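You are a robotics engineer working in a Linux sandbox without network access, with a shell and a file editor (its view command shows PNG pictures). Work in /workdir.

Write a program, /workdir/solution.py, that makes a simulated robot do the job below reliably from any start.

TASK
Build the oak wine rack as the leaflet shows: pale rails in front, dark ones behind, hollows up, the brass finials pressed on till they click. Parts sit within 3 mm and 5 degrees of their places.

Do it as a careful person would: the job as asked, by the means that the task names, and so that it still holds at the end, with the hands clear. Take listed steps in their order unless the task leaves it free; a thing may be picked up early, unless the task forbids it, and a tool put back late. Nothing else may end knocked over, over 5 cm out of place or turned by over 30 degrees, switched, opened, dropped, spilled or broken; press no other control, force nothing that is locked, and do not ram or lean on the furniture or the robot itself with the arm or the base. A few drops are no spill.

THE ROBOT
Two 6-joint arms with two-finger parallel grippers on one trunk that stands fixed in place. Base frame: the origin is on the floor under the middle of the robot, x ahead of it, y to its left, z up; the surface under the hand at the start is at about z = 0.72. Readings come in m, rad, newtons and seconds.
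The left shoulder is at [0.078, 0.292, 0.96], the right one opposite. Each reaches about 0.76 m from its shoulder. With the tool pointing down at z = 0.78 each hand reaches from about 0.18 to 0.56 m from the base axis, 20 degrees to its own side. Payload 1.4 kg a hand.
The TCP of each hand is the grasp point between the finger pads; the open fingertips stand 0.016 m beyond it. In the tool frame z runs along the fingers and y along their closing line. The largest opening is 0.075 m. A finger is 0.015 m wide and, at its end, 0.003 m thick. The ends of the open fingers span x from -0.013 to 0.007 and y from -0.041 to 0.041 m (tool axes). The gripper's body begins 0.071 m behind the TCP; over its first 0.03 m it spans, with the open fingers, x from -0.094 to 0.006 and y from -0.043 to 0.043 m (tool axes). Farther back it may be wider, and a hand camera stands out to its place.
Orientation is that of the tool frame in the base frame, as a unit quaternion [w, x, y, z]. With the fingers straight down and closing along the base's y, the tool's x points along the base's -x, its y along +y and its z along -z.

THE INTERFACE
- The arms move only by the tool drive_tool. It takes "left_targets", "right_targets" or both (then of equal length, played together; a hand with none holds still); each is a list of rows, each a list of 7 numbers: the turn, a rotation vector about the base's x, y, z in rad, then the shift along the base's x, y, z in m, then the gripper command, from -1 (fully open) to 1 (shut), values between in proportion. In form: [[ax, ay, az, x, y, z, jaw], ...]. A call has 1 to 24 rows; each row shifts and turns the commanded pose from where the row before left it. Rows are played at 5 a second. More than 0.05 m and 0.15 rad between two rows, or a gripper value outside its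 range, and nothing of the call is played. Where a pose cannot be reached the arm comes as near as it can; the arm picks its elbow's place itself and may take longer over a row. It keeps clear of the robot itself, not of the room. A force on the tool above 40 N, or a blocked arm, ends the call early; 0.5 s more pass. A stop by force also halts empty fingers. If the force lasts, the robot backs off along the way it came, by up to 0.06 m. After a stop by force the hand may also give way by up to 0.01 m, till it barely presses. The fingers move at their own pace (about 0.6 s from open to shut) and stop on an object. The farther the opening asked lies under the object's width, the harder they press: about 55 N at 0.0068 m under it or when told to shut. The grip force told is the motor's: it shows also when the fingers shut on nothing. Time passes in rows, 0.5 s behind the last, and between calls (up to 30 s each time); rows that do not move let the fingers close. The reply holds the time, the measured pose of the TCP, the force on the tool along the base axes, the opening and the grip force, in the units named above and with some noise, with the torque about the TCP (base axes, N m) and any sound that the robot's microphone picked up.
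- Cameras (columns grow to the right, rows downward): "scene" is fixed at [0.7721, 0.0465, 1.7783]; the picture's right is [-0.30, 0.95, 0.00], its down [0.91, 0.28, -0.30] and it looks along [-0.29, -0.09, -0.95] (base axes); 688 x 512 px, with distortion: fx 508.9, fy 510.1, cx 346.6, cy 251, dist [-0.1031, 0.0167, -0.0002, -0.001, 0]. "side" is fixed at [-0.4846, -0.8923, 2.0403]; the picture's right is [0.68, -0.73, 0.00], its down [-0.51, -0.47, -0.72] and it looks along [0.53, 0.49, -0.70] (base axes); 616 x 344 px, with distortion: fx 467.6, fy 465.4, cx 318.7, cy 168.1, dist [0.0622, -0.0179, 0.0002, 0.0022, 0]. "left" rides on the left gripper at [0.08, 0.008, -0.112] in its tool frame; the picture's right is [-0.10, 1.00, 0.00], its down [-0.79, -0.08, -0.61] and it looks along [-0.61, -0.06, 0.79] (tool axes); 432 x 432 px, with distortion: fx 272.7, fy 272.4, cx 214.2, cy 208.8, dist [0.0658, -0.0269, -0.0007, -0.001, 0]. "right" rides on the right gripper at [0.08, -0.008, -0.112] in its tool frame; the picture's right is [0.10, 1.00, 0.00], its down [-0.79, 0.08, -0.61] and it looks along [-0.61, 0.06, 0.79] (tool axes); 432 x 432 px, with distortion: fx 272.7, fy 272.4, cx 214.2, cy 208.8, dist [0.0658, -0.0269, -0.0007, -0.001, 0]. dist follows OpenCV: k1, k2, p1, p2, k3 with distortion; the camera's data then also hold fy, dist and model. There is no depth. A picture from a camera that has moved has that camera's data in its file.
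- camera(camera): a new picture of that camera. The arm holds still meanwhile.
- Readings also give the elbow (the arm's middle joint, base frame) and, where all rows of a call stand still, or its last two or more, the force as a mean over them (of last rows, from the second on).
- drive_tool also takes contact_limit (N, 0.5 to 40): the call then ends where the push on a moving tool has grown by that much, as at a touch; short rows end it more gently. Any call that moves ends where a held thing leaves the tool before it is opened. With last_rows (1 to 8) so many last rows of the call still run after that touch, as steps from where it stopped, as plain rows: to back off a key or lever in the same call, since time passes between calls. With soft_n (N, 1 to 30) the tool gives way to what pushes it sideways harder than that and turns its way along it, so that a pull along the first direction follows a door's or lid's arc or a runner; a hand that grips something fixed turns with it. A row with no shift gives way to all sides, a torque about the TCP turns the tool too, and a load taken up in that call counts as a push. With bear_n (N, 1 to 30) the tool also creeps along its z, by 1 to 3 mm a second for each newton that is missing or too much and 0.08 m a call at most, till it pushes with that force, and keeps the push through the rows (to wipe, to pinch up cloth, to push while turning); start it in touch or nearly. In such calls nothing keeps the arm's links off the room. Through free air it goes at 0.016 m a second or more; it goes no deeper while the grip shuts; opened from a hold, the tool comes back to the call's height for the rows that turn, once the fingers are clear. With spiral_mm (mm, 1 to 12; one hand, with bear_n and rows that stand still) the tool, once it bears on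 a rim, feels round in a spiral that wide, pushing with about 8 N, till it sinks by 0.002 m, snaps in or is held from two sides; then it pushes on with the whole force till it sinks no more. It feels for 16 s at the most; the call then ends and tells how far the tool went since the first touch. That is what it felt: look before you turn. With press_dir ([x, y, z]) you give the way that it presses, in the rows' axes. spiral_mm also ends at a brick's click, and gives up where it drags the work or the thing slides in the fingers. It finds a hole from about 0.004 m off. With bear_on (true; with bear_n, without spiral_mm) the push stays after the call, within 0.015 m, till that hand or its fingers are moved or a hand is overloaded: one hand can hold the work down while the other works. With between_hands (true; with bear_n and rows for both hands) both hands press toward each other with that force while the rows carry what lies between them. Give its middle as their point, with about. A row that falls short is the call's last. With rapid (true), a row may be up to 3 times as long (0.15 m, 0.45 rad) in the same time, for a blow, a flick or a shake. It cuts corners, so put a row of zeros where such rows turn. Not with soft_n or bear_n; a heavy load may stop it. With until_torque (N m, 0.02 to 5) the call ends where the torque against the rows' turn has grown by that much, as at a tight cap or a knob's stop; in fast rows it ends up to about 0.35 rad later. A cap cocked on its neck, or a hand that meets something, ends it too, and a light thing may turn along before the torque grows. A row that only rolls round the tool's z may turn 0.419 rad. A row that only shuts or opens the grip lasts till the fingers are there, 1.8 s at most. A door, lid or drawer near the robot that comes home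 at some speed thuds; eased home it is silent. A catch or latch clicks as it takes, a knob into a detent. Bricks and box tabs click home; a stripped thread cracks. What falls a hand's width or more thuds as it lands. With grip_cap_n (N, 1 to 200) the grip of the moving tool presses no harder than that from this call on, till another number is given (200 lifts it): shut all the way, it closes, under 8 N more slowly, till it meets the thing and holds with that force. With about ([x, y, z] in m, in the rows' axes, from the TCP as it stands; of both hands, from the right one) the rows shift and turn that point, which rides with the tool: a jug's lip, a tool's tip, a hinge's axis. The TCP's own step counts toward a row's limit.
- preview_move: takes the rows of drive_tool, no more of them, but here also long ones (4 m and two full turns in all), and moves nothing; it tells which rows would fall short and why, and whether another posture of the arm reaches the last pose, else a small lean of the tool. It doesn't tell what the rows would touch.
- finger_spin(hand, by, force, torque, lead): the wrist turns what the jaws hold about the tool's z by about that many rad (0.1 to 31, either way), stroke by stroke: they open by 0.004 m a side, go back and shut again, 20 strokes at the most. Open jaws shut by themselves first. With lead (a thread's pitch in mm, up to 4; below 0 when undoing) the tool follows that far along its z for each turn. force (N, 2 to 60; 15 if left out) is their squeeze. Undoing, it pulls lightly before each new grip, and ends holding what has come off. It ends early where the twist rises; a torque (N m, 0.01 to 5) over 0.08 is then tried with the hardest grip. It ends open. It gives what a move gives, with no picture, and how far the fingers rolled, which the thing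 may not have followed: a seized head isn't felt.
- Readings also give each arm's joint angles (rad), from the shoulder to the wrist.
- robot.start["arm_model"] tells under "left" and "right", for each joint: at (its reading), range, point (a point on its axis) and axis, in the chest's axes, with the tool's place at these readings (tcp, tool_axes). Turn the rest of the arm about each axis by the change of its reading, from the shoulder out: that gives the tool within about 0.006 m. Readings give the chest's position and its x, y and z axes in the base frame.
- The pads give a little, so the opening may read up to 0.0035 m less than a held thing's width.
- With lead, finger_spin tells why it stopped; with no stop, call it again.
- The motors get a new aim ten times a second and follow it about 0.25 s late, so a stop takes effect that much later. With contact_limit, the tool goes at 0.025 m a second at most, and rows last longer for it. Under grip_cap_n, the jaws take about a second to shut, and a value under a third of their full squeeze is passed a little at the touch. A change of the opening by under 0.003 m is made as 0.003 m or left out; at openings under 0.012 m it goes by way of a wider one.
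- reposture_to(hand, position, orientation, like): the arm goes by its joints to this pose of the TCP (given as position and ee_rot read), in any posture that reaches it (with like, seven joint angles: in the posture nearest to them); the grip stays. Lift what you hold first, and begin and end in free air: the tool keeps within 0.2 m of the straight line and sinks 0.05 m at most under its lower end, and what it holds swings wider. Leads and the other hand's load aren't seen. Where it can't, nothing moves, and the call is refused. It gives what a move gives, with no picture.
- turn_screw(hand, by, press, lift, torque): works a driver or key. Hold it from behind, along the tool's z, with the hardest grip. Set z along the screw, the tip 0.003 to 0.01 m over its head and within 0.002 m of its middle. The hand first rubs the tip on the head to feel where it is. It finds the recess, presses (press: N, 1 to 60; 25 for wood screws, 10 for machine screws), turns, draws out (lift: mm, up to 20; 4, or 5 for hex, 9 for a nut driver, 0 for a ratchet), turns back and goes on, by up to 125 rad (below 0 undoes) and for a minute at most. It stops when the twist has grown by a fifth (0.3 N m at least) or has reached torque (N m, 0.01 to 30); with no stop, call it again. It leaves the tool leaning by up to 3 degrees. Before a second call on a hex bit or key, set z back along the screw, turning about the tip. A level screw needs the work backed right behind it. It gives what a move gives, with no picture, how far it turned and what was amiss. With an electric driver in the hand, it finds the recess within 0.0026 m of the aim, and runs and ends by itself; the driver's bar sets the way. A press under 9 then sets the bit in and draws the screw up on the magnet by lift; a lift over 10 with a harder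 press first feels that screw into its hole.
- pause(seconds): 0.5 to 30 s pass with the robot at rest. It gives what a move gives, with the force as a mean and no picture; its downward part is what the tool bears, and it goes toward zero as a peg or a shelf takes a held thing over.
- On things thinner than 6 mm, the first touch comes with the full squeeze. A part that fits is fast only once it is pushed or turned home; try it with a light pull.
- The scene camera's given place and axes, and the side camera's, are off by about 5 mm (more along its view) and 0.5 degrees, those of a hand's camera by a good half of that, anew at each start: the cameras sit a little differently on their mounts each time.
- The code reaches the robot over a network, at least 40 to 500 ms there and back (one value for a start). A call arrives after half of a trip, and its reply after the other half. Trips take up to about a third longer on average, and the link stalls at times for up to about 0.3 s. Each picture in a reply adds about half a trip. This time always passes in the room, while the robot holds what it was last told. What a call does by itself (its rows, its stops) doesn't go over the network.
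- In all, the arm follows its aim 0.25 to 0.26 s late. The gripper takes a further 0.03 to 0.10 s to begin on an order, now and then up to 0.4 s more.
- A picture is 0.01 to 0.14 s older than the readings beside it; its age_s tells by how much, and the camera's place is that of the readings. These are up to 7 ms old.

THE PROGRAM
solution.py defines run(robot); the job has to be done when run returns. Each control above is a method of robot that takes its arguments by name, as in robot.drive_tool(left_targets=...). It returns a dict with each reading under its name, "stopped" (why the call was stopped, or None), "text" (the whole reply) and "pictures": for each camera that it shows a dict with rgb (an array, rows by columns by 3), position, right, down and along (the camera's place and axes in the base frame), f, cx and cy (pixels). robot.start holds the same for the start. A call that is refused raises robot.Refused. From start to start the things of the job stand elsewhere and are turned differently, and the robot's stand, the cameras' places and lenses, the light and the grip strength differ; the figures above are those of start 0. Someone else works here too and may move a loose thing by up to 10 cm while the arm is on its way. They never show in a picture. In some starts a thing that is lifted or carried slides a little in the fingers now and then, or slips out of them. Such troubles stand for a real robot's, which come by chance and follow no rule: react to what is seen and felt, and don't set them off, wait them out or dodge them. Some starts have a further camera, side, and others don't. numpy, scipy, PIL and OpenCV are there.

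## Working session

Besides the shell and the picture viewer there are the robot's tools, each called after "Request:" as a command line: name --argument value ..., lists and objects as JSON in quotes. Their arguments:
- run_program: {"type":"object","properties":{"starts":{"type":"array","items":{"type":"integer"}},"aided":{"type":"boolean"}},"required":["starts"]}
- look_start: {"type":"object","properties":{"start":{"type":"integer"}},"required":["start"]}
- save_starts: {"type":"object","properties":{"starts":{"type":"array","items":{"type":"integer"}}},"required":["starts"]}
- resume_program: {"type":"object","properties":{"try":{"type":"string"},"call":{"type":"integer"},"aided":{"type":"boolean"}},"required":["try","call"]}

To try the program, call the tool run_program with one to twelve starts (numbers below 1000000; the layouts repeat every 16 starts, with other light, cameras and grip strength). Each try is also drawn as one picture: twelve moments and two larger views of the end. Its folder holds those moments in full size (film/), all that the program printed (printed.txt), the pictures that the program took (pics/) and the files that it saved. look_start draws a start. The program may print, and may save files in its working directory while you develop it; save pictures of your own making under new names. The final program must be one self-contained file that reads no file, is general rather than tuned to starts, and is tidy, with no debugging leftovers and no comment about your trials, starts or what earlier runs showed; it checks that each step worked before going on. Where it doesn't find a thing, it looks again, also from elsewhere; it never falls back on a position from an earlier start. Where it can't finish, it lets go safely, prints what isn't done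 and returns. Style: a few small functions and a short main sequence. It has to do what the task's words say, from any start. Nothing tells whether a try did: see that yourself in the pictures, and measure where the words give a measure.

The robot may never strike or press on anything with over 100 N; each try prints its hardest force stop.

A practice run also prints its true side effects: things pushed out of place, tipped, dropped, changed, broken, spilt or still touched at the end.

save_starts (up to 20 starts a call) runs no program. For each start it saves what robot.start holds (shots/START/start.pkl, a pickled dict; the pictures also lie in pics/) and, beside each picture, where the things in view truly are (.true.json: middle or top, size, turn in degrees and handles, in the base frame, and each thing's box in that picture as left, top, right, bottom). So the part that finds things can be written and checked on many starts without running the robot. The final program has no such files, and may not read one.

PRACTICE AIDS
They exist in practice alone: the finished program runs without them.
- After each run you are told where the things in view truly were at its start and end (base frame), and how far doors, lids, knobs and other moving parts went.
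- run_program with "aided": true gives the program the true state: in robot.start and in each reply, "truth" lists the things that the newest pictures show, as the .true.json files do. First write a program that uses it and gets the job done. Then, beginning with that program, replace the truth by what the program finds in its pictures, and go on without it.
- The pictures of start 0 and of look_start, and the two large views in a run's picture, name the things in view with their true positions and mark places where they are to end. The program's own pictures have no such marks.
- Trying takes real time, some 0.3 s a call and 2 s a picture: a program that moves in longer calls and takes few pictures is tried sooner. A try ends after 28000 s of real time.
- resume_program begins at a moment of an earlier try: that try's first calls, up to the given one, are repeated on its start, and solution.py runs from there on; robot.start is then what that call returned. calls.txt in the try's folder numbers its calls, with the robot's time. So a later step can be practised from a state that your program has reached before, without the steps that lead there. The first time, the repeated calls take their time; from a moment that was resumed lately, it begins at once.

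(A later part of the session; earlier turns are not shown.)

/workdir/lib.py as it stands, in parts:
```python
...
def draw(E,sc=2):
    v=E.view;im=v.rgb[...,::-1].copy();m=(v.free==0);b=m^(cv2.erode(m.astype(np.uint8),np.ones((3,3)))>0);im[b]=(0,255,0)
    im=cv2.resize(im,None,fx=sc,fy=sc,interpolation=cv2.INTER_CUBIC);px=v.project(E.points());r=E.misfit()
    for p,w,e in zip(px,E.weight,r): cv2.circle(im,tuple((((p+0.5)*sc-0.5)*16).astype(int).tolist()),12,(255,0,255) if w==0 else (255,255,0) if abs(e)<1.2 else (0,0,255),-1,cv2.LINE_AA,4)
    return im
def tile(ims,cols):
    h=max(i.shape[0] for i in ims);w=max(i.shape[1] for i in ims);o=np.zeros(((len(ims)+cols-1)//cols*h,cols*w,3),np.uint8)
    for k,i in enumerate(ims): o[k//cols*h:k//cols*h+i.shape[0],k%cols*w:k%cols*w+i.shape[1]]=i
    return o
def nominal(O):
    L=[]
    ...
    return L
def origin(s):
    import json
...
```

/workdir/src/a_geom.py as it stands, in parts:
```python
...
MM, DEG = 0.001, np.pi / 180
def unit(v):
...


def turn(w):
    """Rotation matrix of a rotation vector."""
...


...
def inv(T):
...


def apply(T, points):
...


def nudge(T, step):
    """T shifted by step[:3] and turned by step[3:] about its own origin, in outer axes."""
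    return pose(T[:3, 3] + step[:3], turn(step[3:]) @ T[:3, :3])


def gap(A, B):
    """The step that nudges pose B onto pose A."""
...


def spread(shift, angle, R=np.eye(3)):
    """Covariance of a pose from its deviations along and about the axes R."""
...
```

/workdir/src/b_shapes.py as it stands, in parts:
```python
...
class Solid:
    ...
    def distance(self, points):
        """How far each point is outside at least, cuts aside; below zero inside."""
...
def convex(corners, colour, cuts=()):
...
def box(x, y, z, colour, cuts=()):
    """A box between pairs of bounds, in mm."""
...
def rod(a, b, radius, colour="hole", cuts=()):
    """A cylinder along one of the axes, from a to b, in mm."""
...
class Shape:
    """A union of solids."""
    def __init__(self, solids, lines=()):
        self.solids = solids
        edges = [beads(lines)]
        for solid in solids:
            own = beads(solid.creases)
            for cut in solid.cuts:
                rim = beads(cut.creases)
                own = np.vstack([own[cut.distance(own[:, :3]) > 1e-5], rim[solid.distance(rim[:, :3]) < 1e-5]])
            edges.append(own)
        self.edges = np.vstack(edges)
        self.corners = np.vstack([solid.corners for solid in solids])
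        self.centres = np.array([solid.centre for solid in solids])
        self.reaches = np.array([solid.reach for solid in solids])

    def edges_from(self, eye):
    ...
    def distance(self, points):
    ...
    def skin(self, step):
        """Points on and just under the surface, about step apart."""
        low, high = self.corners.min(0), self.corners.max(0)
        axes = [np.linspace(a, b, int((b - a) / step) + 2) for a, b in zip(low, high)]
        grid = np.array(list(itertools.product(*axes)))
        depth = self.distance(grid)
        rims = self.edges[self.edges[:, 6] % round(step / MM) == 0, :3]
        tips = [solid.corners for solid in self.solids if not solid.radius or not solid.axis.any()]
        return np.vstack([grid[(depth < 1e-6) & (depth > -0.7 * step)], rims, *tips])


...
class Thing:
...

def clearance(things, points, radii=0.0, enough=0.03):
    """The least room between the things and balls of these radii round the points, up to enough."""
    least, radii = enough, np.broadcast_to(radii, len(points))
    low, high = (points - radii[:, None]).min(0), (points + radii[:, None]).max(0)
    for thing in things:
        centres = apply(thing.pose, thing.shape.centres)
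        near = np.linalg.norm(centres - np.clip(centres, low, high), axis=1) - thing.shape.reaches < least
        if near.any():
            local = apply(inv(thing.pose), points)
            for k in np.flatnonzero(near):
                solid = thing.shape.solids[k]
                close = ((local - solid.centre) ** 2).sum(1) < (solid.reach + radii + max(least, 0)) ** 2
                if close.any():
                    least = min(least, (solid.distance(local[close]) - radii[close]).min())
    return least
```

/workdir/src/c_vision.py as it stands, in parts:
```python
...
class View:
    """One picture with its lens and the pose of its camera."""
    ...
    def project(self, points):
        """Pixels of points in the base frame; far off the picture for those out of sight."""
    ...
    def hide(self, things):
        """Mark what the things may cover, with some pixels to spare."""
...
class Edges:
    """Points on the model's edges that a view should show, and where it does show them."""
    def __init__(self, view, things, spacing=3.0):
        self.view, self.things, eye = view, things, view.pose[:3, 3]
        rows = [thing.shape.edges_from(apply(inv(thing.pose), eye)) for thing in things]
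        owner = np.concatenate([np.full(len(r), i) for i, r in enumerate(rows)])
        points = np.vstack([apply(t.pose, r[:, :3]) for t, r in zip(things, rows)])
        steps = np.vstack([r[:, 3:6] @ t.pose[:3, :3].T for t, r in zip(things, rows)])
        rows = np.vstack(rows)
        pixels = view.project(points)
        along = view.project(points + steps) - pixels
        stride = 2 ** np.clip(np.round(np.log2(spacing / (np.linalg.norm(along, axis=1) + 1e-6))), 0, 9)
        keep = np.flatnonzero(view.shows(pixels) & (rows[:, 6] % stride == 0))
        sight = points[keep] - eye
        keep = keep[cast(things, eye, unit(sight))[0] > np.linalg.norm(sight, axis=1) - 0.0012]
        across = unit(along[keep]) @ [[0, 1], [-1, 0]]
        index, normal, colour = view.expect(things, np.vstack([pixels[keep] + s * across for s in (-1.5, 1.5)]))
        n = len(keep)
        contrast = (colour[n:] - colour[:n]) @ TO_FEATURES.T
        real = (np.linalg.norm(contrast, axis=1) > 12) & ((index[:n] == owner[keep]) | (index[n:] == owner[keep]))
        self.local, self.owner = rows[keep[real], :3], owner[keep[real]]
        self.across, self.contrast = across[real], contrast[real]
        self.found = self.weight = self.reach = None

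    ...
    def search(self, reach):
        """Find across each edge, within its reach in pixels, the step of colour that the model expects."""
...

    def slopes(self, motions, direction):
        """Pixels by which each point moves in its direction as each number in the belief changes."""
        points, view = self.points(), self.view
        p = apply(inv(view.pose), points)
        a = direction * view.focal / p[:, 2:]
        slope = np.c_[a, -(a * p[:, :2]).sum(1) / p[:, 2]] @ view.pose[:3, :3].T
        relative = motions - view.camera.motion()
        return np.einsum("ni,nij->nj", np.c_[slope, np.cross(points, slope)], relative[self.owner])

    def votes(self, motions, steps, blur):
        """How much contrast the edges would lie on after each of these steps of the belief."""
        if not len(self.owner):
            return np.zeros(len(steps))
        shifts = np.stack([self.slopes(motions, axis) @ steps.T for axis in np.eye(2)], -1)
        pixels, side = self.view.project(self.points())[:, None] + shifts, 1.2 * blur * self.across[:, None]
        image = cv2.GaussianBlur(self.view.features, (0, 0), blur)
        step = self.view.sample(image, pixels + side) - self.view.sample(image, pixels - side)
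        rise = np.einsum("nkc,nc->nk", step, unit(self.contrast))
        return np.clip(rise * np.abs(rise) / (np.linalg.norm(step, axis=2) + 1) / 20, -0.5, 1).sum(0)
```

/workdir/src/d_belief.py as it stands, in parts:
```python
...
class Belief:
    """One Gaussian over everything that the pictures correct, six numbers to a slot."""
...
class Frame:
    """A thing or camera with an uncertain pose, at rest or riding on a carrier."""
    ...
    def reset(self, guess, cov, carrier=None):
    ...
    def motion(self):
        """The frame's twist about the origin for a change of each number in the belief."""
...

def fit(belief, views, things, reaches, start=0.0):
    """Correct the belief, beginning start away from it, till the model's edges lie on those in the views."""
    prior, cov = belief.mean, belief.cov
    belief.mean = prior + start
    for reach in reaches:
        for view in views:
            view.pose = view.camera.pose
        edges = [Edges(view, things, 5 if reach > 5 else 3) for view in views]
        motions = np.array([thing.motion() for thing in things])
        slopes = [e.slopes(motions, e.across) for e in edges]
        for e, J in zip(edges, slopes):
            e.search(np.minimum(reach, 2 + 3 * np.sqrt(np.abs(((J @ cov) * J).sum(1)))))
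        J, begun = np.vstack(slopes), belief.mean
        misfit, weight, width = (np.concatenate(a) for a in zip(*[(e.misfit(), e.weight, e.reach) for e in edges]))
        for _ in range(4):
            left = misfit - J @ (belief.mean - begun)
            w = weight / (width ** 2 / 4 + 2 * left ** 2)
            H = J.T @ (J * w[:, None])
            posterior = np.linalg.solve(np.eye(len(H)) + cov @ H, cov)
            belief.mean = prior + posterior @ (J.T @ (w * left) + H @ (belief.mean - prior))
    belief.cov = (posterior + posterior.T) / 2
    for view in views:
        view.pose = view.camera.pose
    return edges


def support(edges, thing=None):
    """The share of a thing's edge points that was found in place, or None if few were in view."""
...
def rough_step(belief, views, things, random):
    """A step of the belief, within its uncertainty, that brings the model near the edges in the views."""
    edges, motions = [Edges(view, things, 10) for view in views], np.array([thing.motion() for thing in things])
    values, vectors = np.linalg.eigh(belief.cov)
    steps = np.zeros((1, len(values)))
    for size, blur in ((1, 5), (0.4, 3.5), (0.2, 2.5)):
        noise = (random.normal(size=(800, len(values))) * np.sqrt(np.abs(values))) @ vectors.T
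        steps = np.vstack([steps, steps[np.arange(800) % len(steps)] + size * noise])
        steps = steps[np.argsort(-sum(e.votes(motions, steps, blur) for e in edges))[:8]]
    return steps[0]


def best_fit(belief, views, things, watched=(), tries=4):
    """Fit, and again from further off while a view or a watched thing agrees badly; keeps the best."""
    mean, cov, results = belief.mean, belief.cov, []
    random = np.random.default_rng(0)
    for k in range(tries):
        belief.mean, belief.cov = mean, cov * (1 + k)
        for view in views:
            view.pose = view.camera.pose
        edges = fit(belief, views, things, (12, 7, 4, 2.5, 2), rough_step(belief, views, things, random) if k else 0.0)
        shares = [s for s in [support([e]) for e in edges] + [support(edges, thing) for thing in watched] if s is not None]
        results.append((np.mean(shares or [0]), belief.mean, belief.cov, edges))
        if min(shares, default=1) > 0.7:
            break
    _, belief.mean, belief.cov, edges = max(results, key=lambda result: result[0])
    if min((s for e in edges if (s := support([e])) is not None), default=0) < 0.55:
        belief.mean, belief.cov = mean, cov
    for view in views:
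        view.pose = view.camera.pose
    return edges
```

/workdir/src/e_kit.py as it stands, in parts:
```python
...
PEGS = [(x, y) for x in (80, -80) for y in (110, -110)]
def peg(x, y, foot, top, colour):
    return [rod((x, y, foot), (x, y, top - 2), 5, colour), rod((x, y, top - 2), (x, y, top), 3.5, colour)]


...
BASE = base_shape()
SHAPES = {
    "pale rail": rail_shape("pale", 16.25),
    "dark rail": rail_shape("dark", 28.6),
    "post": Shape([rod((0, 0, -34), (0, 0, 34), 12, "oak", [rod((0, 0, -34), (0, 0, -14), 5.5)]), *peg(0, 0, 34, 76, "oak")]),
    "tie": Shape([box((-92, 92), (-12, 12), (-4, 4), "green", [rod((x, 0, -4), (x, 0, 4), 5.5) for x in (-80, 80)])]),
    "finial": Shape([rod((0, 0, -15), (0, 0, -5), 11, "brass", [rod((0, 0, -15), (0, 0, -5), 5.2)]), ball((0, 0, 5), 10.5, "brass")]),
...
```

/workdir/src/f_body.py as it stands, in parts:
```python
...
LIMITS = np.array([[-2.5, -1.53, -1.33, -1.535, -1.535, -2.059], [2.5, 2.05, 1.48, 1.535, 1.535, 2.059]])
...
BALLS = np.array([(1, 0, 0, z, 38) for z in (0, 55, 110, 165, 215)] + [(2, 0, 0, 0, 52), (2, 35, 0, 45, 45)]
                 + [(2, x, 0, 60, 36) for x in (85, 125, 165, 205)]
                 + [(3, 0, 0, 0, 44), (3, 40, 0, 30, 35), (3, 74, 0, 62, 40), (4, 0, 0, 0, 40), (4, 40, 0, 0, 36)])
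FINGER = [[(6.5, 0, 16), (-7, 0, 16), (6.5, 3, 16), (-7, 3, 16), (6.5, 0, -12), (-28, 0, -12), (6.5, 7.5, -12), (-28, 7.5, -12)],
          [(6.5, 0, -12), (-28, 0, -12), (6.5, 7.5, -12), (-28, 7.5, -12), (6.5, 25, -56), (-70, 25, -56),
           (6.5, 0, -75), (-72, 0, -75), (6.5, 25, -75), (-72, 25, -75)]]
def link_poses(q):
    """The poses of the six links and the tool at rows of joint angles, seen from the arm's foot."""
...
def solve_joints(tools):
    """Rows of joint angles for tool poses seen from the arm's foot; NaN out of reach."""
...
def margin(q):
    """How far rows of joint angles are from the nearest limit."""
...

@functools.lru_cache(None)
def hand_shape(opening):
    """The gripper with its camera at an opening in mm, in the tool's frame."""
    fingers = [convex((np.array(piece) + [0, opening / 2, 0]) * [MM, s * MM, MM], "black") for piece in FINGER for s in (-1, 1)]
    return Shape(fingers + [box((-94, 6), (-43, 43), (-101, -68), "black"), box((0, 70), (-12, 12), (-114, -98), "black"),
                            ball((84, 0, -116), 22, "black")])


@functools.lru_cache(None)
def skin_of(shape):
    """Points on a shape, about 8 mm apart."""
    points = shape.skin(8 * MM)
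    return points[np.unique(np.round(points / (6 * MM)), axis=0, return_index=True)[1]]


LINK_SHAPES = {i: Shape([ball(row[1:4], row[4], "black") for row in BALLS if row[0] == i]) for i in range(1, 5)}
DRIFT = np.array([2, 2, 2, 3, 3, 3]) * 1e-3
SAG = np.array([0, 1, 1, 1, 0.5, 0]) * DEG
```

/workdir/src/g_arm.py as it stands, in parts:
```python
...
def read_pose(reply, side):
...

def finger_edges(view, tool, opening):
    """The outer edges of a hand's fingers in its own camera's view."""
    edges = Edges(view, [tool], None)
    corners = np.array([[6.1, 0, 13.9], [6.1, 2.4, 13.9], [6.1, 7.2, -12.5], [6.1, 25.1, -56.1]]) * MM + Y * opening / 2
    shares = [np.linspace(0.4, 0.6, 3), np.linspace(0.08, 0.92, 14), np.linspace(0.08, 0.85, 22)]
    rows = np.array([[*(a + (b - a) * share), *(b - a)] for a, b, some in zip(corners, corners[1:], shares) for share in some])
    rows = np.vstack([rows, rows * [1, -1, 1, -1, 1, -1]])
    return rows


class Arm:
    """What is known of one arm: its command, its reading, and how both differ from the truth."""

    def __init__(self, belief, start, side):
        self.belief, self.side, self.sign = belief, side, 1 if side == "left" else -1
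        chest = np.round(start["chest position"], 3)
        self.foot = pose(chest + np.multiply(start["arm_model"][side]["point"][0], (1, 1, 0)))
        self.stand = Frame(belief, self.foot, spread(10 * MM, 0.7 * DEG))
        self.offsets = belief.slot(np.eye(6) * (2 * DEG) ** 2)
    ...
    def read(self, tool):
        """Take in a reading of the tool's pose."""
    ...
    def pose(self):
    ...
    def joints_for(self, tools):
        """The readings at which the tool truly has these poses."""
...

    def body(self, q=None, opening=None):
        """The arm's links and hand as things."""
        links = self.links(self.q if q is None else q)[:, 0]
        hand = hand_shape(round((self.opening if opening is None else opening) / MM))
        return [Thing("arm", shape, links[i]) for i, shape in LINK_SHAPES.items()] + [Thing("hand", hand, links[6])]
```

View /workdir/v/m.png

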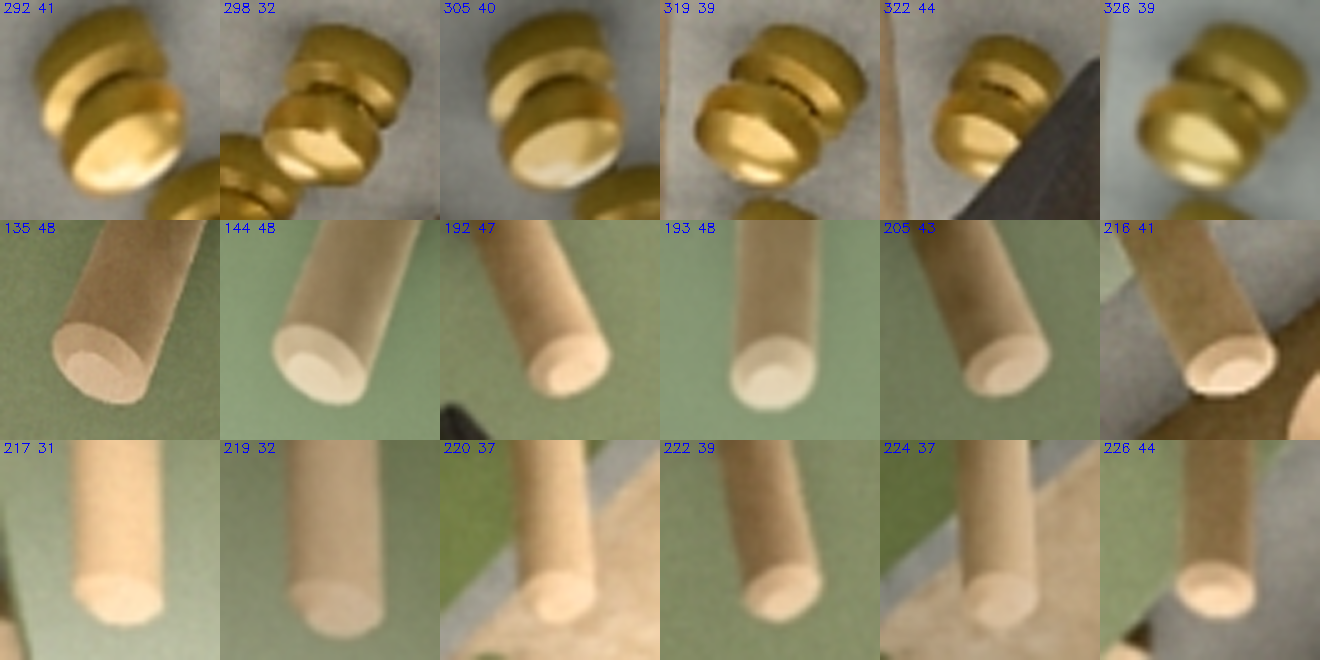

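```bash
cd /workdir && export OMP_NUM_THREADS=1 && python - <<'E'
p='/workdir/src/b_shapes.py';s=open(p).read()
i=s.index('def clearance(')
s=s[:i]+'''def clearance(things, points, radii=0.0, enough=0.02):
    """The least room between the things and balls of these radii round the points, up to enough."""
    least, radii = enough, np.broadcast_to(radii, len(points))
    columns, widest = np.ascontiguousarray(points.T), radii.max()
    first, last = columns.min(1), columns.max(1)
    for thing in things:
        T, slack = thing.pose, widest + max(least, 0)
        corners = apply(T, thing.shape.bounds)
        low, high = corners.min(0) - slack, corners.max(0) + slack
        if (low > last).any() or (high < first).any():
            continue
        near = np.flatnonzero(((columns > low[:, None]) & (columns < high[:, None])).all(0))
        if len(near):
            local, shape = apply(inv(T), points[near]), thing.shape
            overlap = (shape.lows - slack < local.max(0)).all(1) & (shape.highs + slack > local.min(0)).all(1)
            for k in np.flatnonzero(overlap):
                least = min(least, (shape.solids[k].distance(local) - radii[near]).min())
    return least
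'''
s=s.replace('''        self.corners = np.vstack([solid.corners for solid in solids])
        self.centres = np.array([solid.centre for solid in solids])
        self.reaches = np.array([solid.reach for solid in solids])
''','''        self.lows, self.highs = (np.array([f(solid.corners, 0) for solid in solids]) for f in (np.min, np.max))
        self.bounds = np.array(list(itertools.product(*zip(self.lows.min(0), self.highs.max(0)))))
''').replace("low, high = self.corners.min(0), self.corners.max(0)\n        axes = [np.linspace(a, b, int((b - a) / step) + 2) for a, b in zip(low, high)]","axes = [np.linspace(a, b, int((b - a) / step) + 2) for a, b in zip(self.bounds[0], self.bounds[-1])]")
open(p,'w').write(s)
p='/workdir/src/f_body.py';s=open(p).read()
i=s.index('@functools.lru_cache(None)\ndef hand_shape');j=s.index('LINK_SHAPES')
s=s[:i]+'''@functools.lru_cache(None)
def jaw_shape(opening):
    """The gripper at an opening in mm, in the tool's frame."""
    fingers = [convex((np.array(piece) + [0, opening / 2, 0]) * [MM, s * MM, MM], "black") for piece in FINGER for s in (-1, 1)]
    return Shape(fingers + [box((-94, 6), (-43, 43), (-101, -68), "black")])


@functools.lru_cache(None)
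def skin_of(shape):
    """Points on a shape, about 8 mm apart."""
    points = shape.skin(8 * MM)
    return points[np.unique(np.round(points / (5 * MM)), axis=0, return_index=True)[1]]


@functools.lru_cache(None)
def hand_points(opening):
    """Rows of centre and radius for balls that outline the gripper and its camera."""
    edges = jaw_shape(opening).edges
    edges = edges[edges[:, 6] % np.where(edges[:, 2] > -0.03, 5, 10) == 0, :3]
    points = np.vstack([edges, *[solid.corners for solid in jaw_shape(opening).solids]])
    return np.vstack([np.c_[points, np.zeros(len(points))], BALLS[BALLS[:, 0] == 6, 1:] * MM])


'''+s[j:]
s=s.replace("(4, 40, 0, 0, 36)])","(4, 40, 0, 0, 36)]\n                 + [(6, 84, 0, -116, 22), (6, 56, 0, -108, 12), (6, 38, 0, -106, 12), (6, 20, 0, -106, 12)])").replace("for i in range(1, 5)}","for i in (1, 2, 3, 4, 6)}")
s+='''STAND = Shape([box((-100, 158), (-450, 450), (-140, -70), "black"), rod((-45, 0, -900), (-45, 0, 650), 50, "black")])
'''
open(p,'w').write(s)
p='/workdir/src/g_arm.py';s=open(p).read()
i=s.index('def finger_edges');j=s.index('class Arm')
s=s[:i]+s[j:]
i=s.index('    def body')
s=s[:i]+'''    def body(self, q=None):
        """The arm's links and, last, its gripper, as things."""
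        links = self.links(self.q if q is None else q)[:, 0]
        jaws = Thing("jaws", jaw_shape(round(self.opening / MM)), links[6])
        return [Thing("link", shape, links[i]) for i, shape in LINK_SHAPES.items()] + [jaws]

    def room(self, q, opening, things):
        """The least room between the things and the arm at rows of joint angles."""
        links, hand = self.links(q), hand_points(round(opening / MM))
        balls = BALLS[(BALLS[:, 0] < 6) & ((BALLS[:, 0] > 1) | (BALLS[:, 3] > 100))]
        centres = np.einsum("bnij,bj->nbi", links[balls[:, 0]], np.c_[balls[:, 1:4] * MM, np.ones(len(balls))])
        least = clearance(things, centres.reshape(-1, 4)[:, :3], np.tile(balls[:, 4] * MM, len(centres)))
        return clearance(things, carry(links[6], hand[:, :3]), np.tile(hand[:, 3], len(centres)), least)
'''
open(p,'w').write(s)
p='/workdir/src/a_geom.py';s=open(p).read()
s=s.replace('''def nudge(''','''def carry(poses, points):
    """The points as each of the poses places them, in one list."""
    return (points @ poses[:, :3, :3].transpose(0, 2, 1) + poses[:, None, :3, 3]).reshape(-1, 3)


def nudge(''')
open(p,'w').write(s)
p='/workdir/src/c_vision.py';s=open(p).read()
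s=s.replace('''        self.local, self.owner = rows''','''        self.local, self.owner = rows''')
open(p,'w').write(s)
p='/workdir/src/e_kit.py';s=open(p).read()
s=s.replace("(x, y, top), 3.5, colour)","(x, y, top), 3, colour)")
open(p,'w').write(s)
E
cat > src/h_rig.py <<'E'
# ---------------------------------------------------------------- both arms and the cameras

LAG = np.array([5, 16, 13, 14, 9, 7]) * 1e-3
REACH = np.array([1.0, 1.0, 0.8, 0.5, 0.4, 0.3])


class Trouble(Exception):
    """A step did not go as planned."""


def between(a, b, step):
    """Rows of joint angles from a to b."""
    return np.linspace(a, b, int(np.linalg.norm((b - a) * REACH) / step) + 2)


def find_path(start, goal, free, random):
    """Joint waypoints from start to goal whose legs are all free, by growing a tree from each end."""
    if free(start, goal):
        return [start, goal]
    trees = [[[start]], [[goal]]]
    for k in range(400):
        grown, other = trees[k % 2], trees[1 - k % 2]
        wish = start + (goal - start) * random.uniform(-0.1, 1.1) + random.normal(size=6) * (0.1 + k / 400) / REACH ** 0.5
        wish = np.clip(wish, LIMITS[0] + 0.15, LIMITS[1] - 0.15)
        branch = min(grown, key=lambda path: np.linalg.norm((path[-1] - wish) * REACH))
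        tip = branch[-1] + (wish - branch[-1]) * min(1, random.uniform(0.1, 0.6) / np.linalg.norm((wish - branch[-1]) * REACH))
        if free(branch[-1], tip):
            grown.append(branch + [tip])
            partner = min(other, key=lambda path: np.linalg.norm((path[-1] - tip) * REACH))
            if free(partner[-1], tip):
                return shorten((grown[-1] + partner[::-1])[::-1 if k % 2 else 1], free)
    raise Trouble("no free way")


def shorten(path, free):
    short = [0]
    while short[-1] < len(path) - 1:
        short.append(next(k for k in range(len(path) - 1, short[-1], -1) if k == short[-1] + 1 or free(path[short[-1]], path[k])))
    return [path[k] for k in short]


def paced(path, speed):
    """A joint path cut into rows that start and end gently."""
    fine = np.vstack([between(a, b, 0.004) for a, b in zip(path, path[1:])])
    tools = link_poses(fine)[6]
    shifts = np.linalg.norm(np.diff(tools[:, :3, 3], axis=0), axis=1)
    turns = Rotation.from_matrix(tools[1:, :3, :3] @ tools[:-1, :3, :3].transpose(0, 2, 1)).magnitude()
    gone = np.r_[0, np.cumsum(np.maximum(shifts, turns / 3))]
    count = int(1.3 * gone[-1] / (0.2 * speed)) + 1
    share = np.arange(1, count + 1) / count
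    share -= 0.3 * np.sin(2 * np.pi * share) / (2 * np.pi)
    return np.stack([np.interp(share * gone[-1], gone, column) for column in fine.T], 1)


class Rig:
    """The robot with all that it believes about itself and the kit."""

    def __init__(self, robot):
        self.robot, self.belief, self.random = robot, Belief(40), np.random.default_rng(0)
        self.arms = [Arm(self.belief, robot.start, side) for side in ("left", "right")]
        self.cameras = {name: Frame(self.belief, View(picture).pose, spread(6 * MM, 0.6 * DEG))
                        for name, picture in robot.start["pictures"].items() if name in ("scene", "side")}
        self.fixtures = [Thing("stand", STAND, pose(robot.start["chest position"]))]
        self.base, self.parts, self.reply = None, [], robot.start

    def other(self, arm):
        return self.arms[arm is self.arms[0]]

    def obstacles(self, arm=None, but=()):
        """All that an arm must keep clear of; with no arm given, all but the arms."""
        parts = [part for part in self.parts if part not in but and (part.carrier is None or arm and part.carrier is not arm)]
        things = [Thing(part.kind, part.shape, part.pose) for part in [self.base] + parts if part]
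        return things + self.fixtures + (self.other(arm).body() if arm else [])

    def take_in(self, reply):
        self.reply = reply
        for arm in self.arms:
            arm.read(read_pose(reply, arm.side))
            arm.opening = reply[arm.side + "_gripper_width"]

    def drive(self, arm, aims, opening=None, rest=1, **options):
        """Command rows of joint angles, then rest for some rows."""
        arm.asked = arm.asked if opening is None else opening
        aims = np.vstack([arm.aim, aims])
        aims = np.clip(np.vstack([aims] + [aims[-1]] * rest), LIMITS[0] + 0.002, LIMITS[1] - 0.002)
        tools, jaw = link_poses(aims)[6], float(np.clip(1 - arm.asked / 0.0375, -1, 1))
        rows = [[*np.roll(gap(b, a), 3).tolist(), jaw] for a, b in zip(tools, tools[1:])]
        for k in range(0, len(rows), 24):
            self.take_in(self.robot.drive_tool(**{arm.side + "_targets": rows[k:k + 24]}, **options))
            if self.reply["stopped"]:
                arm.aim = arm.q.copy()
                raise Trouble(self.reply["stopped"])
        arm.aim = aims[-1]

    def follow(self, arm, path, speed, **options):
        """Go along joint waypoints, leading each joint by what its friction holds it back."""
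        rows, lead, aims = paced([arm.q, *path], speed), arm.aim - arm.q, []
        for a, b in zip(np.vstack([arm.q, rows]), rows):
            wanted = np.sign(b - a) * LAG
            lead = lead + (wanted - lead) * np.clip(np.abs(b - a) / 0.003, 0, 1)
            aims.append(b + lead)
        self.drive(arm, aims, **options)

    def travel(self, arm, goal, opening=None):
        """Go to joint angles by a way that keeps the arm and its load clear of everything."""
        things = self.obstacles(arm)
        load = None if arm.held is None else apply(arm.held.local, skin_of(arm.held.shape))
        widest = max(arm.opening, opening or 0)

        def room(q):
            least = arm.room(q, widest, things)
            return least if load is None else clearance(things, carry(arm.links(q)[6], load), enough=least)

        need = min(0.015, room(arm.q) - 0.002, room(goal) - 0.002)
        path = find_path(arm.q, goal, lambda a, b: room(between(a, b, 0.03)) > need, self.random)
        self.follow(arm, path[1:], 0.18, opening=opening, rest=2)

    def view(self, name, picture=None):
        """A new picture, with what the robot covers in it masked."""
        view = View(picture or self.robot.camera(camera=name)["pictures"][name], self.cameras.get(name))
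        for arm in self.arms:
            if arm.side == name:
                arm.read(view.pose @ inv(arm.mount))
                view.camera = arm.camera
        view.pose = view.camera.pose
        view.hide([thing for arm in self.arms for thing in arm.body()[-1 if arm.side == name else 0:]])
        return view

    def look(self, names, watched=()):
        """Take pictures and correct the belief by them; returns the edges that were sought."""
        views = [self.view(name) for name in names]
        return best_fit(self.belief, views, [self.base] + self.parts, watched)
E
cat > src/i_plan.py <<'E'
# ---------------------------------------------------------------- choosing grips


@dataclass
class Grip:
    """A way to hold a part: the tool's pose in the part's frame."""
    tool: np.ndarray
    width: float
    cost: float = 0.0
    pickable: bool = True

    @property
    def opening(self):
        return self.width + (0.02 if self.pickable else 0.012)


def grips_about(closing, ahead, point, inset, width, cost, pickable=True):
    """Grips that close along one line, with the fingers turned about it in steps."""
    grips = []
    for angle, flip in itertools.product(np.arange(0, 360, 15) * DEG, (1, -1)):
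        z = turn(closing * angle) @ ahead
        across = unit(ahead * (z @ ahead)) if inset else 0 * z
        tool = pose((np.array(point) - inset * across) * MM, np.array([np.cross(flip * closing, z), flip * closing, z]).T)
        grips.append(Grip(tool, width * MM, cost, pickable))
    return grips


def all_grips(kind):
    if kind == "post":
        return [grip for z in (5, 20) for grip in grips_about(Y, -Z, (0, 0, z), 0, 24, 0)]
    if kind == "finial":
        return [grip for grip in grips_about(Y, -Z, (0, 0, 4), 0, 22, 0)]
    if kind == "tie":
        return [grip for x in (0, 25) for grip in grips_about(Y, -Z, (x, 0, 0), 8, 24, x / 100)]
    slant = unit(Y + Z)
    return [grip for x in (0, 90) for grip in grips_about(Y, -Z, (x, 0, 0), 9, 24, x / 200)
            + grips_about(Z, Y, (x, 0, 0), 6, 24, x / 200 + 0.1)
            + grips_about(slant, np.cross(slant, X), (x, 0, 0), 5, 34, x / 200 + 0.1, False)]


def hand_room(grip, opening, thing, backs=(0, 0.02, 0.04)):
    hand = hand_points(round(opening / MM))
    tools = np.array([grip.tool @ pose(-back * Z) for back in backs])
    return clearance([thing], carry(tools, hand[:, :3]), np.tile(hand[:, 3], len(backs)))


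@functools.lru_cache(None)
def grips_of(kind):
    """The grips in which the hand itself stays clear of the part."""
    part = Thing(kind, SHAPES[kind])
    return [grip for grip in all_grips(kind) if hand_room(grip, grip.opening, part) > 0.004]


@functools.lru_cache(None)
def twins(kind):
    """The turns that leave a part as it was."""
    if kind in ("post", "finial"):
        return np.array([pose(R=turn(Z * angle * DEG)) for angle in range(0, 360, 15)])
    return np.array([pose(R=turn(axis * np.pi)) for axis in ((0 * Z, Z, X, Y) if kind == "tie" else (0 * Z, Z))])


def raised(T, height):
    return pose(Z * height) @ T


def backed(T, distance):
    return T @ pose(-Z * distance)


@dataclass
class Hold:
    """An arm with a grip on a part somewhere, and how well that suits; the tool's pose is part @ twin @ grip."""
    arm: Arm
    grip: Grip
    twin: np.ndarray
    cost: float
    short: float = 0.0

    @property
    def tool(self):
        return self.twin @ self.grip.tool


def strain(q):
    """A cost for joint angles along the last but one axis that come near their limits."""
    least = margin(q).min(-1)
    return np.where(least > 0.06, (np.maximum(0.35 - least, 0) / 0.3) ** 2 + 0.05 * np.abs(q[..., 0, 4:]).sum(-1), np.inf)


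def tightness(room):
    return np.inf if room < 0.0025 else (max(0.012 - room, 0) / 0.012) ** 2


def holds(arm, kind, grips, place, rise, things, shorts=(0.0,)):
    """For each grip that allows it, the best way to have it on a part at place, to lift that and to back off."""
    tools = place @ twins(kind) @ np.array([grip.tool for grip in grips])[:, None]
    stages = np.stack([tools, backed(tools, 0.02), backed(tools, 0.045), raised(tools, rise / 2), raised(tools, rise)], 2)
    q = arm.joints_for(stages)
    costs, found = strain(q), {}
    for i, grip in enumerate(grips):
        best = Hold(arm, grip, None, np.inf)
        for k, short in itertools.product(np.argsort(costs[i]), shorts):
            if costs[i, k] + short * 20 < best.cost - 0.03:
                rows = arm.joints_for(np.r_[raised(stages[i, k, :3], short), stages[i, k, 3:]]) if short else q[i, k]
                cost = costs[i, k] + short * 20 + tightness(arm.room(rows, grip.opening, things))
                best = min(best, Hold(arm, grip, twins(kind)[k], cost, short), key=lambda hold: hold.cost)
        if best.cost < np.inf:
            found[i] = best
    return found
E
cat > t10.py <<'E'
exec(open('lib.py').read())
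class Fake: pass
def make(s):
    r=Fake();r.start=pickle.load(open(f'shots/{s}/start.pkl','rb'));rig=Rig(r);O=origin(s);B=rig.belief
    rig.base=Frame(B,pose(O),spread(0,0),None,'base',BASE);rig.parts=[Frame(B,T,spread([2*MM,2*MM,.2*MM],[.002,.002,.02]),None,k,SHAPES[k]) for k,T in nominal(O)]
    rig.fixtures+=[Thing('',Shape([box((-260,600),(-900,900),(-60,-18),'table'),box((195,400),(-900,900),(-18,600),'table')]),pose(O))]
    return rig,O
def seats(O):
    L=[]
    for k in range(3):
        L+=[('dark rail',pose(O+np.array([80,0,28+92*k])*MM,turn(Z*np.pi/2)),42),('pale rail',pose(O+np.array([-80,0,28+92*k])*MM,turn(Z*np.pi/2)),42)]
        if k<2:L+=[('post',pose(O+np.array([x,y,74+92*k])*MM),18) for x,y in PEGS]
    L+=[('tie',pose(O+np.array([0,y,228])*MM),18) for y in(110,-110)]
    L+=[('finial',pose(O+np.array([x,y,247])*MM),10) for x,y in PEGS]
    return L
def desc(h):
    T=h.grip.tool;return '%s p%s z%s y%s c%.2f s%d'%(h.arm.side[0],(T[:3,3]*1e3).round().astype(int),T[:3,2].round(1),T[:3,1].round(1),h.cost,h.short*1e3)
if __name__=='__main__':
  print({k:len(grips_of(k)) for k in SHAPES})
  for s in map(int,sys.argv[1:]):
    rig,O=make(s);loose=list(rig.parts);print(s,O)
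    for kind,goal,depth in seats(O):
        t0=time.time();G=grips_of(kind);best=[];pl=[]
        for arm in rig.arms:
            P=holds(arm,kind,G,goal,depth*MM+0.015,rig.obstacles(),(0,.01,.02,.03) if 'rail' in kind else (0,));pl+=P.values()
            idx=[i for i in P if G[i].pickable]
            for part in [p for p in loose if p.kind==kind]:
                if idx:
                    for j,h in holds(arm,kind,[G[i] for i in idx],part.pose,0.04,rig.obstacles(but=[part])).items():
                        best.append((h.cost+P[idx[j]].cost+h.grip.cost+(0.5 if (part.pose[1,3]-O[1])*(goal[1,3]-O[1])<-1e-3 else 0),part,h,P[idx[j]]))
        if best:
            c,part,h,p=min(best,key=lambda b:b[0]);print(' ',kind,((goal[:3,3]-O)*1e3).astype(int),'%.2f'%c,((part.pose[:3,3]-O)*1e3).astype(int)[:2],desc(p),'%.1fs'%(time.time()-t0))
        else:
            part=[p for p in loose if p.kind==kind][0];print(' ',kind,((goal[:3,3]-O)*1e3).astype(int),'NO DIRECT',[desc(h) for h in sorted(pl,key=lambda h:h.cost+h.grip.cost)[:1]],'%.1fs'%(time.time()-t0))
        part.reset(goal,spread(0,0));loose.remove(part)
E
python t10.py 2 14 5
```

```text
{'pale rail': 186, 'dark rail': 186, 'post': 94, 'tie': 84, 'finial': 48}
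2 [0.57 0.01 0.74]
  dark rail [79  0 28] NO DIRECT ['l p[ 0 -4  4] z[ 0.3  0.7 -0.7] y[0.  0.7 0.7] c0.67 s30'] 1.3s
  pale rail [-80   0  28] 0.72 [-20 292] l p[0 0 9] z[-0.3  0.  -1. ] y[-0. -1. -0.] c0.26 s10 1.0s
  post [ 79 110  73] 0.01 [-105  352] l p[0 0 5] z[-0.7  0.  -0.7] y[-0. -1. -0.] c0.00 s0 1.3s
  post [  79 -110   73] 0.01 [-105 -352] r p[0 0 5] z[-0.7  0.  -0.7] y[-0. -1. -0.] c0.01 s0 1.4s
  post [-80 110  73] 0.01 [ 18 352] l p[ 0  0 20] z[-0.3  0.  -1. ] y[-0. -1. -0.] c0.01 s0 1.8s
  post [ -80 -110   73] 0.01 [  18 -352] r p[ 0  0 20] z[ 0.3  0.  -1. ] y[0. 1. 0.] c0.01 s0 1.4s
  dark rail [ 79   0 120] NO DIRECT ['l p[ 0 -4  4] z[ 0.3  0.7 -0.7] y[0.  0.7 0.7] c0.07 s0'] 0.8s
  pale rail [-80   0 120] 0.54 [-20 236] l p[0 0 9] z[-0.5  0.  -0.9] y[-0. -1. -0.] c0.07 s0 0.4s
  post [ 79 110 166] 0.01 [-44 352] l p[ 0  0 20] z[-0.7  0.  -0.7] y[-0. -1. -0.] c0.00 s0 0.6s
  post [  79 -110  166] 0.01 [ -44 -352] r p[0 0 5] z[-0.7  0.  -0.7] y[-0. -1. -0.] c0.01 s0 0.5s
  post [-80 110 166] 0.02 [ 79 352] l p[0 0 5] z[-0.5  0.  -0.9] y[-0. -1. -0.] c0.01 s0 0.3s
  post [ -80 -110  166] 0.01 [  79 -352] r p[0 0 5] z[ 0.5  0.  -0.9] y[0. 1. 0.] c0.01 s0 0.3s
  dark rail [ 79   0 211] NO DIRECT ['r p[ 0 -4  4] z[-0.5  0.6 -0.6] y[-0.  -0.7 -0.7] c0.07 s0'] 0.8s
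  pale rail [-80   0 211] 1.24 [-20 180] l p[90  0  9] z[-0.7  0.  -0.7] y[-0. -1. -0.] c0.44 s0 0.5s
  tie [  0 110 227] 0.72 [-163  110] l p[25  0  8] z[-0.7  0.  -0.7] y[-0. -1. -0.] c0.03 s0 0.2s
  tie [   0 -110  227] 0.71 [-163 -110] r p[25  0 -8] z[-0.7  0.   0.7] y[0. 1. 0.] c0.03 s0 0.1s
  finial [ 79 110 247] 0.45 [-183  300] l p[0 0 4] z[-0.9  0.  -0.5] y[-0. -1. -0.] c0.05 s0 0.4s
  finial [  79 -110  247] 0.43 [-183 -245] r p[0 0 4] z[-0.9  0.  -0.5] y[-0. -1. -0.] c0.05 s0 0.3s
  finial [-80 110 247] 0.41 [-183  245] r p[0 0 4] z[ 0.9  0.  -0.5] y[0. 1. 0.] c0.08 s0 0.6s
  finial [ -80 -110  247] 0.41 [-183 -300] l p[0 0 4] z[ 0.9  0.  -0.5] y[0. 1. 0.] c0.08 s0 0.4s
14 [0.42 0.01 0.74]
  dark rail [79  0 28] 0.74 [ -20 -236] r p[0 0 9] z[ 0.5  0.  -0.9] y[0. 1. 0.] c0.27 s10 0.9s
  pale rail [-80   0  28] 0.58 [-20 292] l p[0 0 9] z[ 0.  0. -1.] y[0. 1. 0.] c0.23 s10 0.7s
  post [ 79 110  73] 0.01 [-105  352] l p[0 0 5] z[-0.3  0.  -1. ] y[-0. -1. -0.] c0.01 s0 2.5s
  post [  79 -110   73] 0.01 [  79 -352] r p[ 0  0 20] z[ 0.3  0.  -1. ] y[0. 1. 0.] c0.01 s0 2.4s
  post [-80 110  73] 0.01 [-43 352] l p[0 0 5] z[ 0.3  0.  -1. ] y[0. 1. 0.] c0.00 s0 2.2s
  post [ -80 -110   73] 0.01 [  18 -352] r p[ 0  0 20] z[ 0.  0. -1.] y[-0. -1. -0.] c0.00 s0 1.7s
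  dark rail [ 79   0 120] 0.81 [ -20 -180] r p[0 0 9] z[ 0.5  0.  -0.9] y[0. 1. 0.] c0.33 s0 0.4s
  pale rail [-80   0 120] 0.52 [-20 236] l p[0 0 9] z[-0.3  0.  -1. ] y[-0. -1. -0.] c0.05 s0 0.3s
  post [ 79 110 166] 0.02 [ 18 352] l p[0 0 5] z[-0.5  0.  -0.9] y[-0. -1. -0.] c0.01 s0 1.1s
  post [  79 -110  166] 0.02 [ -43 -352] r p[ 0  0 20] z[ 0.5  0.  -0.9] y[0. 1. 0.] c0.01 s0 1.0s
  post [-80 110 166] 0.01 [ 79 352] l p[0 0 5] z[ 0.3  0.  -1. ] y[0. 1. 0.] c0.00 s0 0.5s
  post [ -80 -110  166] 0.01 [-105 -352] r p[0 0 5] z[ 0.3  0.  -1. ] y[0. 1. 0.] c0.01 s0 0.4s
  dark rail [ 79   0 211] NO DIRECT ['r p[ 0 -4  4] z[-0.5  0.6 -0.6] y[-0.  -0.7 -0.7] c0.06 s0'] 0.7s
  pale rail [-80   0 211] 0.54 [-20 180] l p[0 0 9] z[ 0.5  0.  -0.9] y[0. 1. 0.] c0.06 s0 0.3s
  tie [  0 110 227] 0.73 [-163  110] l p[25  0  8] z[-0.7  0.  -0.7] y[-0. -1. -0.] c0.05 s0 0.3s
  tie [   0 -110  227] 0.47 [-163 -110] l p[0 0 8] z[-0.7  0.  -0.7] y[-0. -1. -0.] c0.07 s0 0.2s
  finial [ 79 110 247] 0.95 [-183  245] l p[0 0 4] z[ 0.7  0.  -0.7] y[0. 1. 0.] c0.08 s0 0.9s
  finial [  79 -110  247] 0.67 [-183 -300] l p[0 0 4] z[-0.7  0.  -0.7] y[-0. -1. -0.] c0.12 s0 0.8s
  finial [-80 110 247] 0.77 [-183  300] r p[0 0 4] z[ 0.7  0.  -0.7] y[0. 1. 0.] c0.21 s0 1.1s
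  finial [ -80 -110  247] 0.68 [-183 -245] l p[0 0 4] z[ 0.7  0.  -0.7] y[0. 1. 0.] c0.13 s0 0.8s
5 [ 0.47 -0.14  0.74]
  dark rail [80  0 28] 0.73 [ -20 -179] r p[0 0 9] z[ 0.  0. -1.] y[-0. -1. -0.] c0.39 s10 1.2s
  pale rail [-80   0  28] 0.74 [-20 236] l p[0 0 9] z[-0.5  0.  -0.9] y[-0. -1. -0.] c0.25 s10 0.8s
  post [ 80 110  73] 0.00 [-105  352] r p[0 0 5] z[-0.7  0.  -0.7] y[-0. -1. -0.] c0.00 s0 2.7s
  post [  80 -110   73] 0.01 [-105 -352] r p[0 0 5] z[ 0.5  0.  -0.9] y[0. 1. 0.] c0.01 s0 2.1s
  post [-80 110  73] 0.00 [-43 352] l p[0 0 5] z[ 0.3  0.  -1. ] y[0. 1. 0.] c0.00 s0 2.4s
  post [ -80 -110   73] 0.01 [ -43 -352] r p[0 0 5] z[-0.5  0.  -0.9] y[-0. -1. -0.] c0.01 s0 1.7s
  dark rail [ 80   0 120] 2.12 [ -20 -236] r p[90  0  9] z[ 0.5  0.  -0.9] y[-0. -1. -0.] c0.39 s0 0.5s
  pale rail [-80   0 120] 0.53 [-20 292] l p[0 0 9] z[-0.5  0.  -0.9] y[-0. -1. -0.] c0.05 s0 0.3s
  post [ 80 110 166] 0.01 [ 18 352] r p[ 0  0 20] z[ 0.9  0.  -0.5] y[0. 1. 0.] c0.00 s0 1.2s
  post [  80 -110  166] 0.02 [  18 -352] r p[0 0 5] z[-0.5  0.  -0.9] y[-0. -1. -0.] c0.01 s0 0.9s
  post [-80 110 166] 0.01 [ 80 352] l p[0 0 5] z[-0.3  0.  -1. ] y[-0. -1. -0.] c0.00 s0 0.6s
  post [ -80 -110  166] 0.01 [  80 -352] r p[0 0 5] z[-0.3  0.  -1. ] y[-0. -1. -0.] c0.01 s0 0.3s
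  dark rail [ 80   0 211] NO DIRECT ['l p[ 0 -4  4] z[ 0.5  0.6 -0.6] y[0.  0.7 0.7] c0.06 s0'] 0.6s
  pale rail [-80   0 211] 0.74 [-20 180] r p[0 0 9] z[ 0.5  0.  -0.9] y[0. 1. 0.] c0.23 s0 0.4s
  tie [  0 110 227] 0.70 [-162  110] l p[25  0  8] z[-0.7  0.  -0.7] y[-0. -1. -0.] c0.06 s0 0.3s
  tie [   0 -110  227] 0.86 [-162 -110] r p[25  0  8] z[-0.5  0.  -0.9] y[-0. -1. -0.] c0.01 s0 0.1s
  finial [ 80 110 247] 0.64 [-183  245] r p[0 0 4] z[-0.7  0.  -0.7] y[-0. -1. -0.] c0.09 s0 0.8s
  finial [  80 -110  247] 0.69 [-183 -299] r p[0 0 4] z[-0.7  0.  -0.7] y[-0. -1. -0.] c0.05 s0 0.6s
  finial [-80 110 247] 0.66 [-183  300] r p[0 0 4] z[-0.7  0.  -0.7] y[-0. -1. -0.] c0.10 s0 1.1s
  finial [ -80 -110  247] 0.71 [-183 -245] r p[0 0 4] z[ 0.7  0.  -0.7] y[0. 1. 0.] c0.06 s0 0.5s
```

```bash
cd /workdir && export OMP_NUM_THREADS=1 && python - <<'E'
p='/workdir/src/c_vision.py';s=open(p).read()
s=s.replace('''    def slopes(self, motions, direction):''','''    def slopes(self, direction):''').replace("relative = motions - view.camera.motion()","relative = np.array([thing.motion() for thing in self.things]) - view.camera.motion()")
s=s.replace("def votes(self, motions, steps, blur)","def votes(self, steps, blur)").replace("self.slopes(motions, axis)","self.slopes(axis)")
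s+='''

class FingerEdges(Edges):
    """The outer edges of the dark fingers in their own camera's view."""

    def __init__(self, view, arm):
        corners = np.array([[6.1, 0, 13.9], [6.1, 2.4, 13.9], [6.1, 7.2, -12.5], [6.1, 25.1, -56.1]]) * MM + Y * arm.opening / 2
        shares = [np.linspace(0.4, 0.6, 3), np.linspace(0.08, 0.92, 14), np.linspace(0.08, 0.85, 22)]
        rows = np.array([[*(a + (b - a) * share), *unit(b - a) * MM] for a, b, some in zip(corners, corners[1:], shares) for share in some])
        rows = np.vstack([rows, rows * [1, -1, 1, -1, 1, -1]])
        self.view, self.things, self.local, self.owner = view, [arm], rows[:, :3], np.zeros(len(rows), int)
        along = view.project(apply(arm.pose, rows[:, :3] + rows[:, 3:])) - view.project(self.points())
        self.across, self.contrast = unit(along) @ [[0, -1], [1, 0]], np.tile([1.0, 0.1, 0.1], (len(rows), 1))
'''
open(p,'w').write(s)
p='/workdir/src/d_belief.py';s=open(p).read()
s=s.replace("def fit(belief, views, things, reaches, start=0.0):","def fit(belief, views, trace, reaches, start=0.0):")
s=s.replace('''        edges = [Edges(view, things, 5 if reach > 5 else 3) for view in views]
        motions = np.array([thing.motion() for thing in things])
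        slopes = [e.slopes(motions, e.across) for e in edges]''','''        edges = [trace(view, 5 if reach > 5 else 3) for view in views]
        slopes = [e.slopes(e.across) for e in edges]''')
s=s.replace("    edges, motions = [Edges(view, things, 10) for view in views], np.array([thing.motion() for thing in things])","    edges = [Edges(view, things, 10) for view in views]").replace("e.votes(motions, steps, blur)","e.votes(steps, blur)")
s=s.replace("edges = fit(belief, views, things, (12, 7, 4, 2.5, 2), rough_step(belief, views, things, random) if k else 0.0)","start = rough_step(belief, views, things, random) if k else 0.0\n        edges = fit(belief, views, lambda view, spacing: Edges(view, things, spacing), (12, 7, 4, 2.5, 2), start)")
open(p,'w').write(s)
p='/workdir/src/h_rig.py';s=open(p).read()
s+='''
    def find_fingers(self, arm, picture):
        """Learn how a hand's camera sits from where it shows the fingers."""
        view = View(picture, arm.camera)
        fit(self.belief, [view], lambda view, _: FingerEdges(view, arm), (20, 14, 10, 7, 5, 3, 2, 2, 2))
'''
open(p,'w').write(s)
E
cat > dev.py <<'E'
exec(open('/workdir/lib.py').read())
import os,re
LOG=None
def log(*a):
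    global LOG
    if LOG is None: LOG=open('log.txt','w')
    print(*a,file=LOG,flush=True)
NPIC=[0]
def dump(E,tag=''):
    NPIC[0]+=1;os.makedirs('o',exist_ok=True)
    cv2.imwrite('o/%03d_%s.jpg'%(NPIC[0],tag),tile([draw(e,1.5 if e.view.rgb.shape[1]<500 else 1.27) for e in E],len(E)),[cv2.IMWRITE_JPEG_QUALITY,88])
def setup(robot,s=None):
    rig=Rig(robot);B=rig.belief
    s=int(re.search(r'start(\d+)',os.getcwd()).group(1));O=origin(s)
    rig.base=Frame(B,pose(O),spread(0,0),None,'base',BASE);rig.parts=[Frame(B,T,spread([2*MM,2*MM,.2*MM],[.002,.002,.02]),None,k,SHAPES[k]) for k,T in nominal(O)]
    rig.fixtures+=[Thing('',Shape([box((-260,600),(-900,900),(-60,-18),'table'),box((195,400),(-900,900),(-18,600),'table')]),pose(O))]
    P=robot.start['pictures']
    E=best_fit(B,[rig.view('scene',P['scene'])],[rig.base]+rig.parts)
    for a in rig.arms:
        rig.find_fingers(a,P[a.side]);E+=best_fit(B,[rig.view(a.side,P[a.side])],[rig.base]+rig.parts,tries=8);log(a.side,support(E[-1:]),B.mean[a.camera.slot]*1e3)
    dump(E,'start')
    return rig,O
def tool_at(p,pitch=0,yaw=0): return pose(p,turn(Z*yaw*DEG)@turn(-Y*pitch*DEG)@DOWN)
E
cat > solution.py <<'E'
exec(open('/workdir/dev.py').read())
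def run(robot):
    rig,O=setup(robot);L,R=rig.arms;D=[]
    rig.travel(R,R.joints_for(tool_at([0.3,-0.42,1.0],20)))
    for pitch,x in((0,-0.06),(45,0.04)):
        T=tool_at(O+[x,0.03,0.07],pitch,-20)
        rig.travel(L,L.joints_for(T),0.075);E=rig.look(['left']);dump(E);log('arrive',gap(T,L.pose)*1e3,(L.aim-L.q)*1e3,support(E))
        T=tool_at(O+[x,0.03,0.036],pitch,-20);rig.follow(L,[L.joints_for(T)],0.05,opening=0.0,rest=3);log('down',gap(T,L.pose)*1e3,(L.aim-L.q)*1e3)
        def rec(tag):
            o=rig.reply;F=np.r_[o['left_contact_force'],o['left_ft_torque']];D.append((tag,pitch,L.q.copy(),L.aim.copy(),F));log(tag,gap(L.pose,T)*1e3,'lag',(L.aim-L.q)*1e3,'F',F)
        A=link_poses(L.aim)[6,0];a0=L.aim.copy();n=0
        for k in range(1,16):
            rig.drive(L,[solve_joints(raised(A,-0.004*k))],rest=3);rec('in');n=k
            if np.linalg.norm(D[-1][4][:3])>22 or np.linalg.norm(gap(L.pose,T)[:2])>0.012:break
        E=rig.look(['left']);dump(E);log('loaded',gap(L.pose,T)*1e3,support(E))
        for k in range(n-2,-4,-2):
            rig.drive(L,[solve_joints(raised(A,-0.004*k))],rest=3);rec('out')
        rig.follow(L,[L.joints_for(raised(T,0.04))],0.08,rest=2)
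    for k in range(6):
        T=tool_at(O+[0,0.05,0.15]+rig.random.normal(size=3)*0.03,30,-20);q=L.joints_for(T);rig.follow(L,[q],0.1,rest=2);log('free',(L.q-q)*1e3,(L.aim-L.q)*1e3,rig.reply['left_contact_force'])
    N=L.foot@link_poses(L.q+[0.05,0.05,0.05,0.05,0.05,0.05])[6,0];x,y,z,w=Rotation.from_matrix(N[:3,:3]).as_quat()
    q=L.q+0.05;o=robot.reposture_to(hand='left',position=N[:3,3].tolist(),orientation=[w,x,y,z]);rig.take_in(o);log('repost',(q-L.q)*1e3,o['text']);L.aim=q
    for k in range(6):
        T=tool_at(O+[0,0.05,0.15]+rig.random.normal(size=3)*0.03,30,-20);q=L.joints_for(T);rig.follow(L,[q],0.1,rest=2);log('free',(L.q-q)*1e3,(L.aim-L.q)*1e3,rig.reply['left_contact_force'])
    pickle.dump(D,open('d.pkl','wb'))
E
```

```text
(no output)
```

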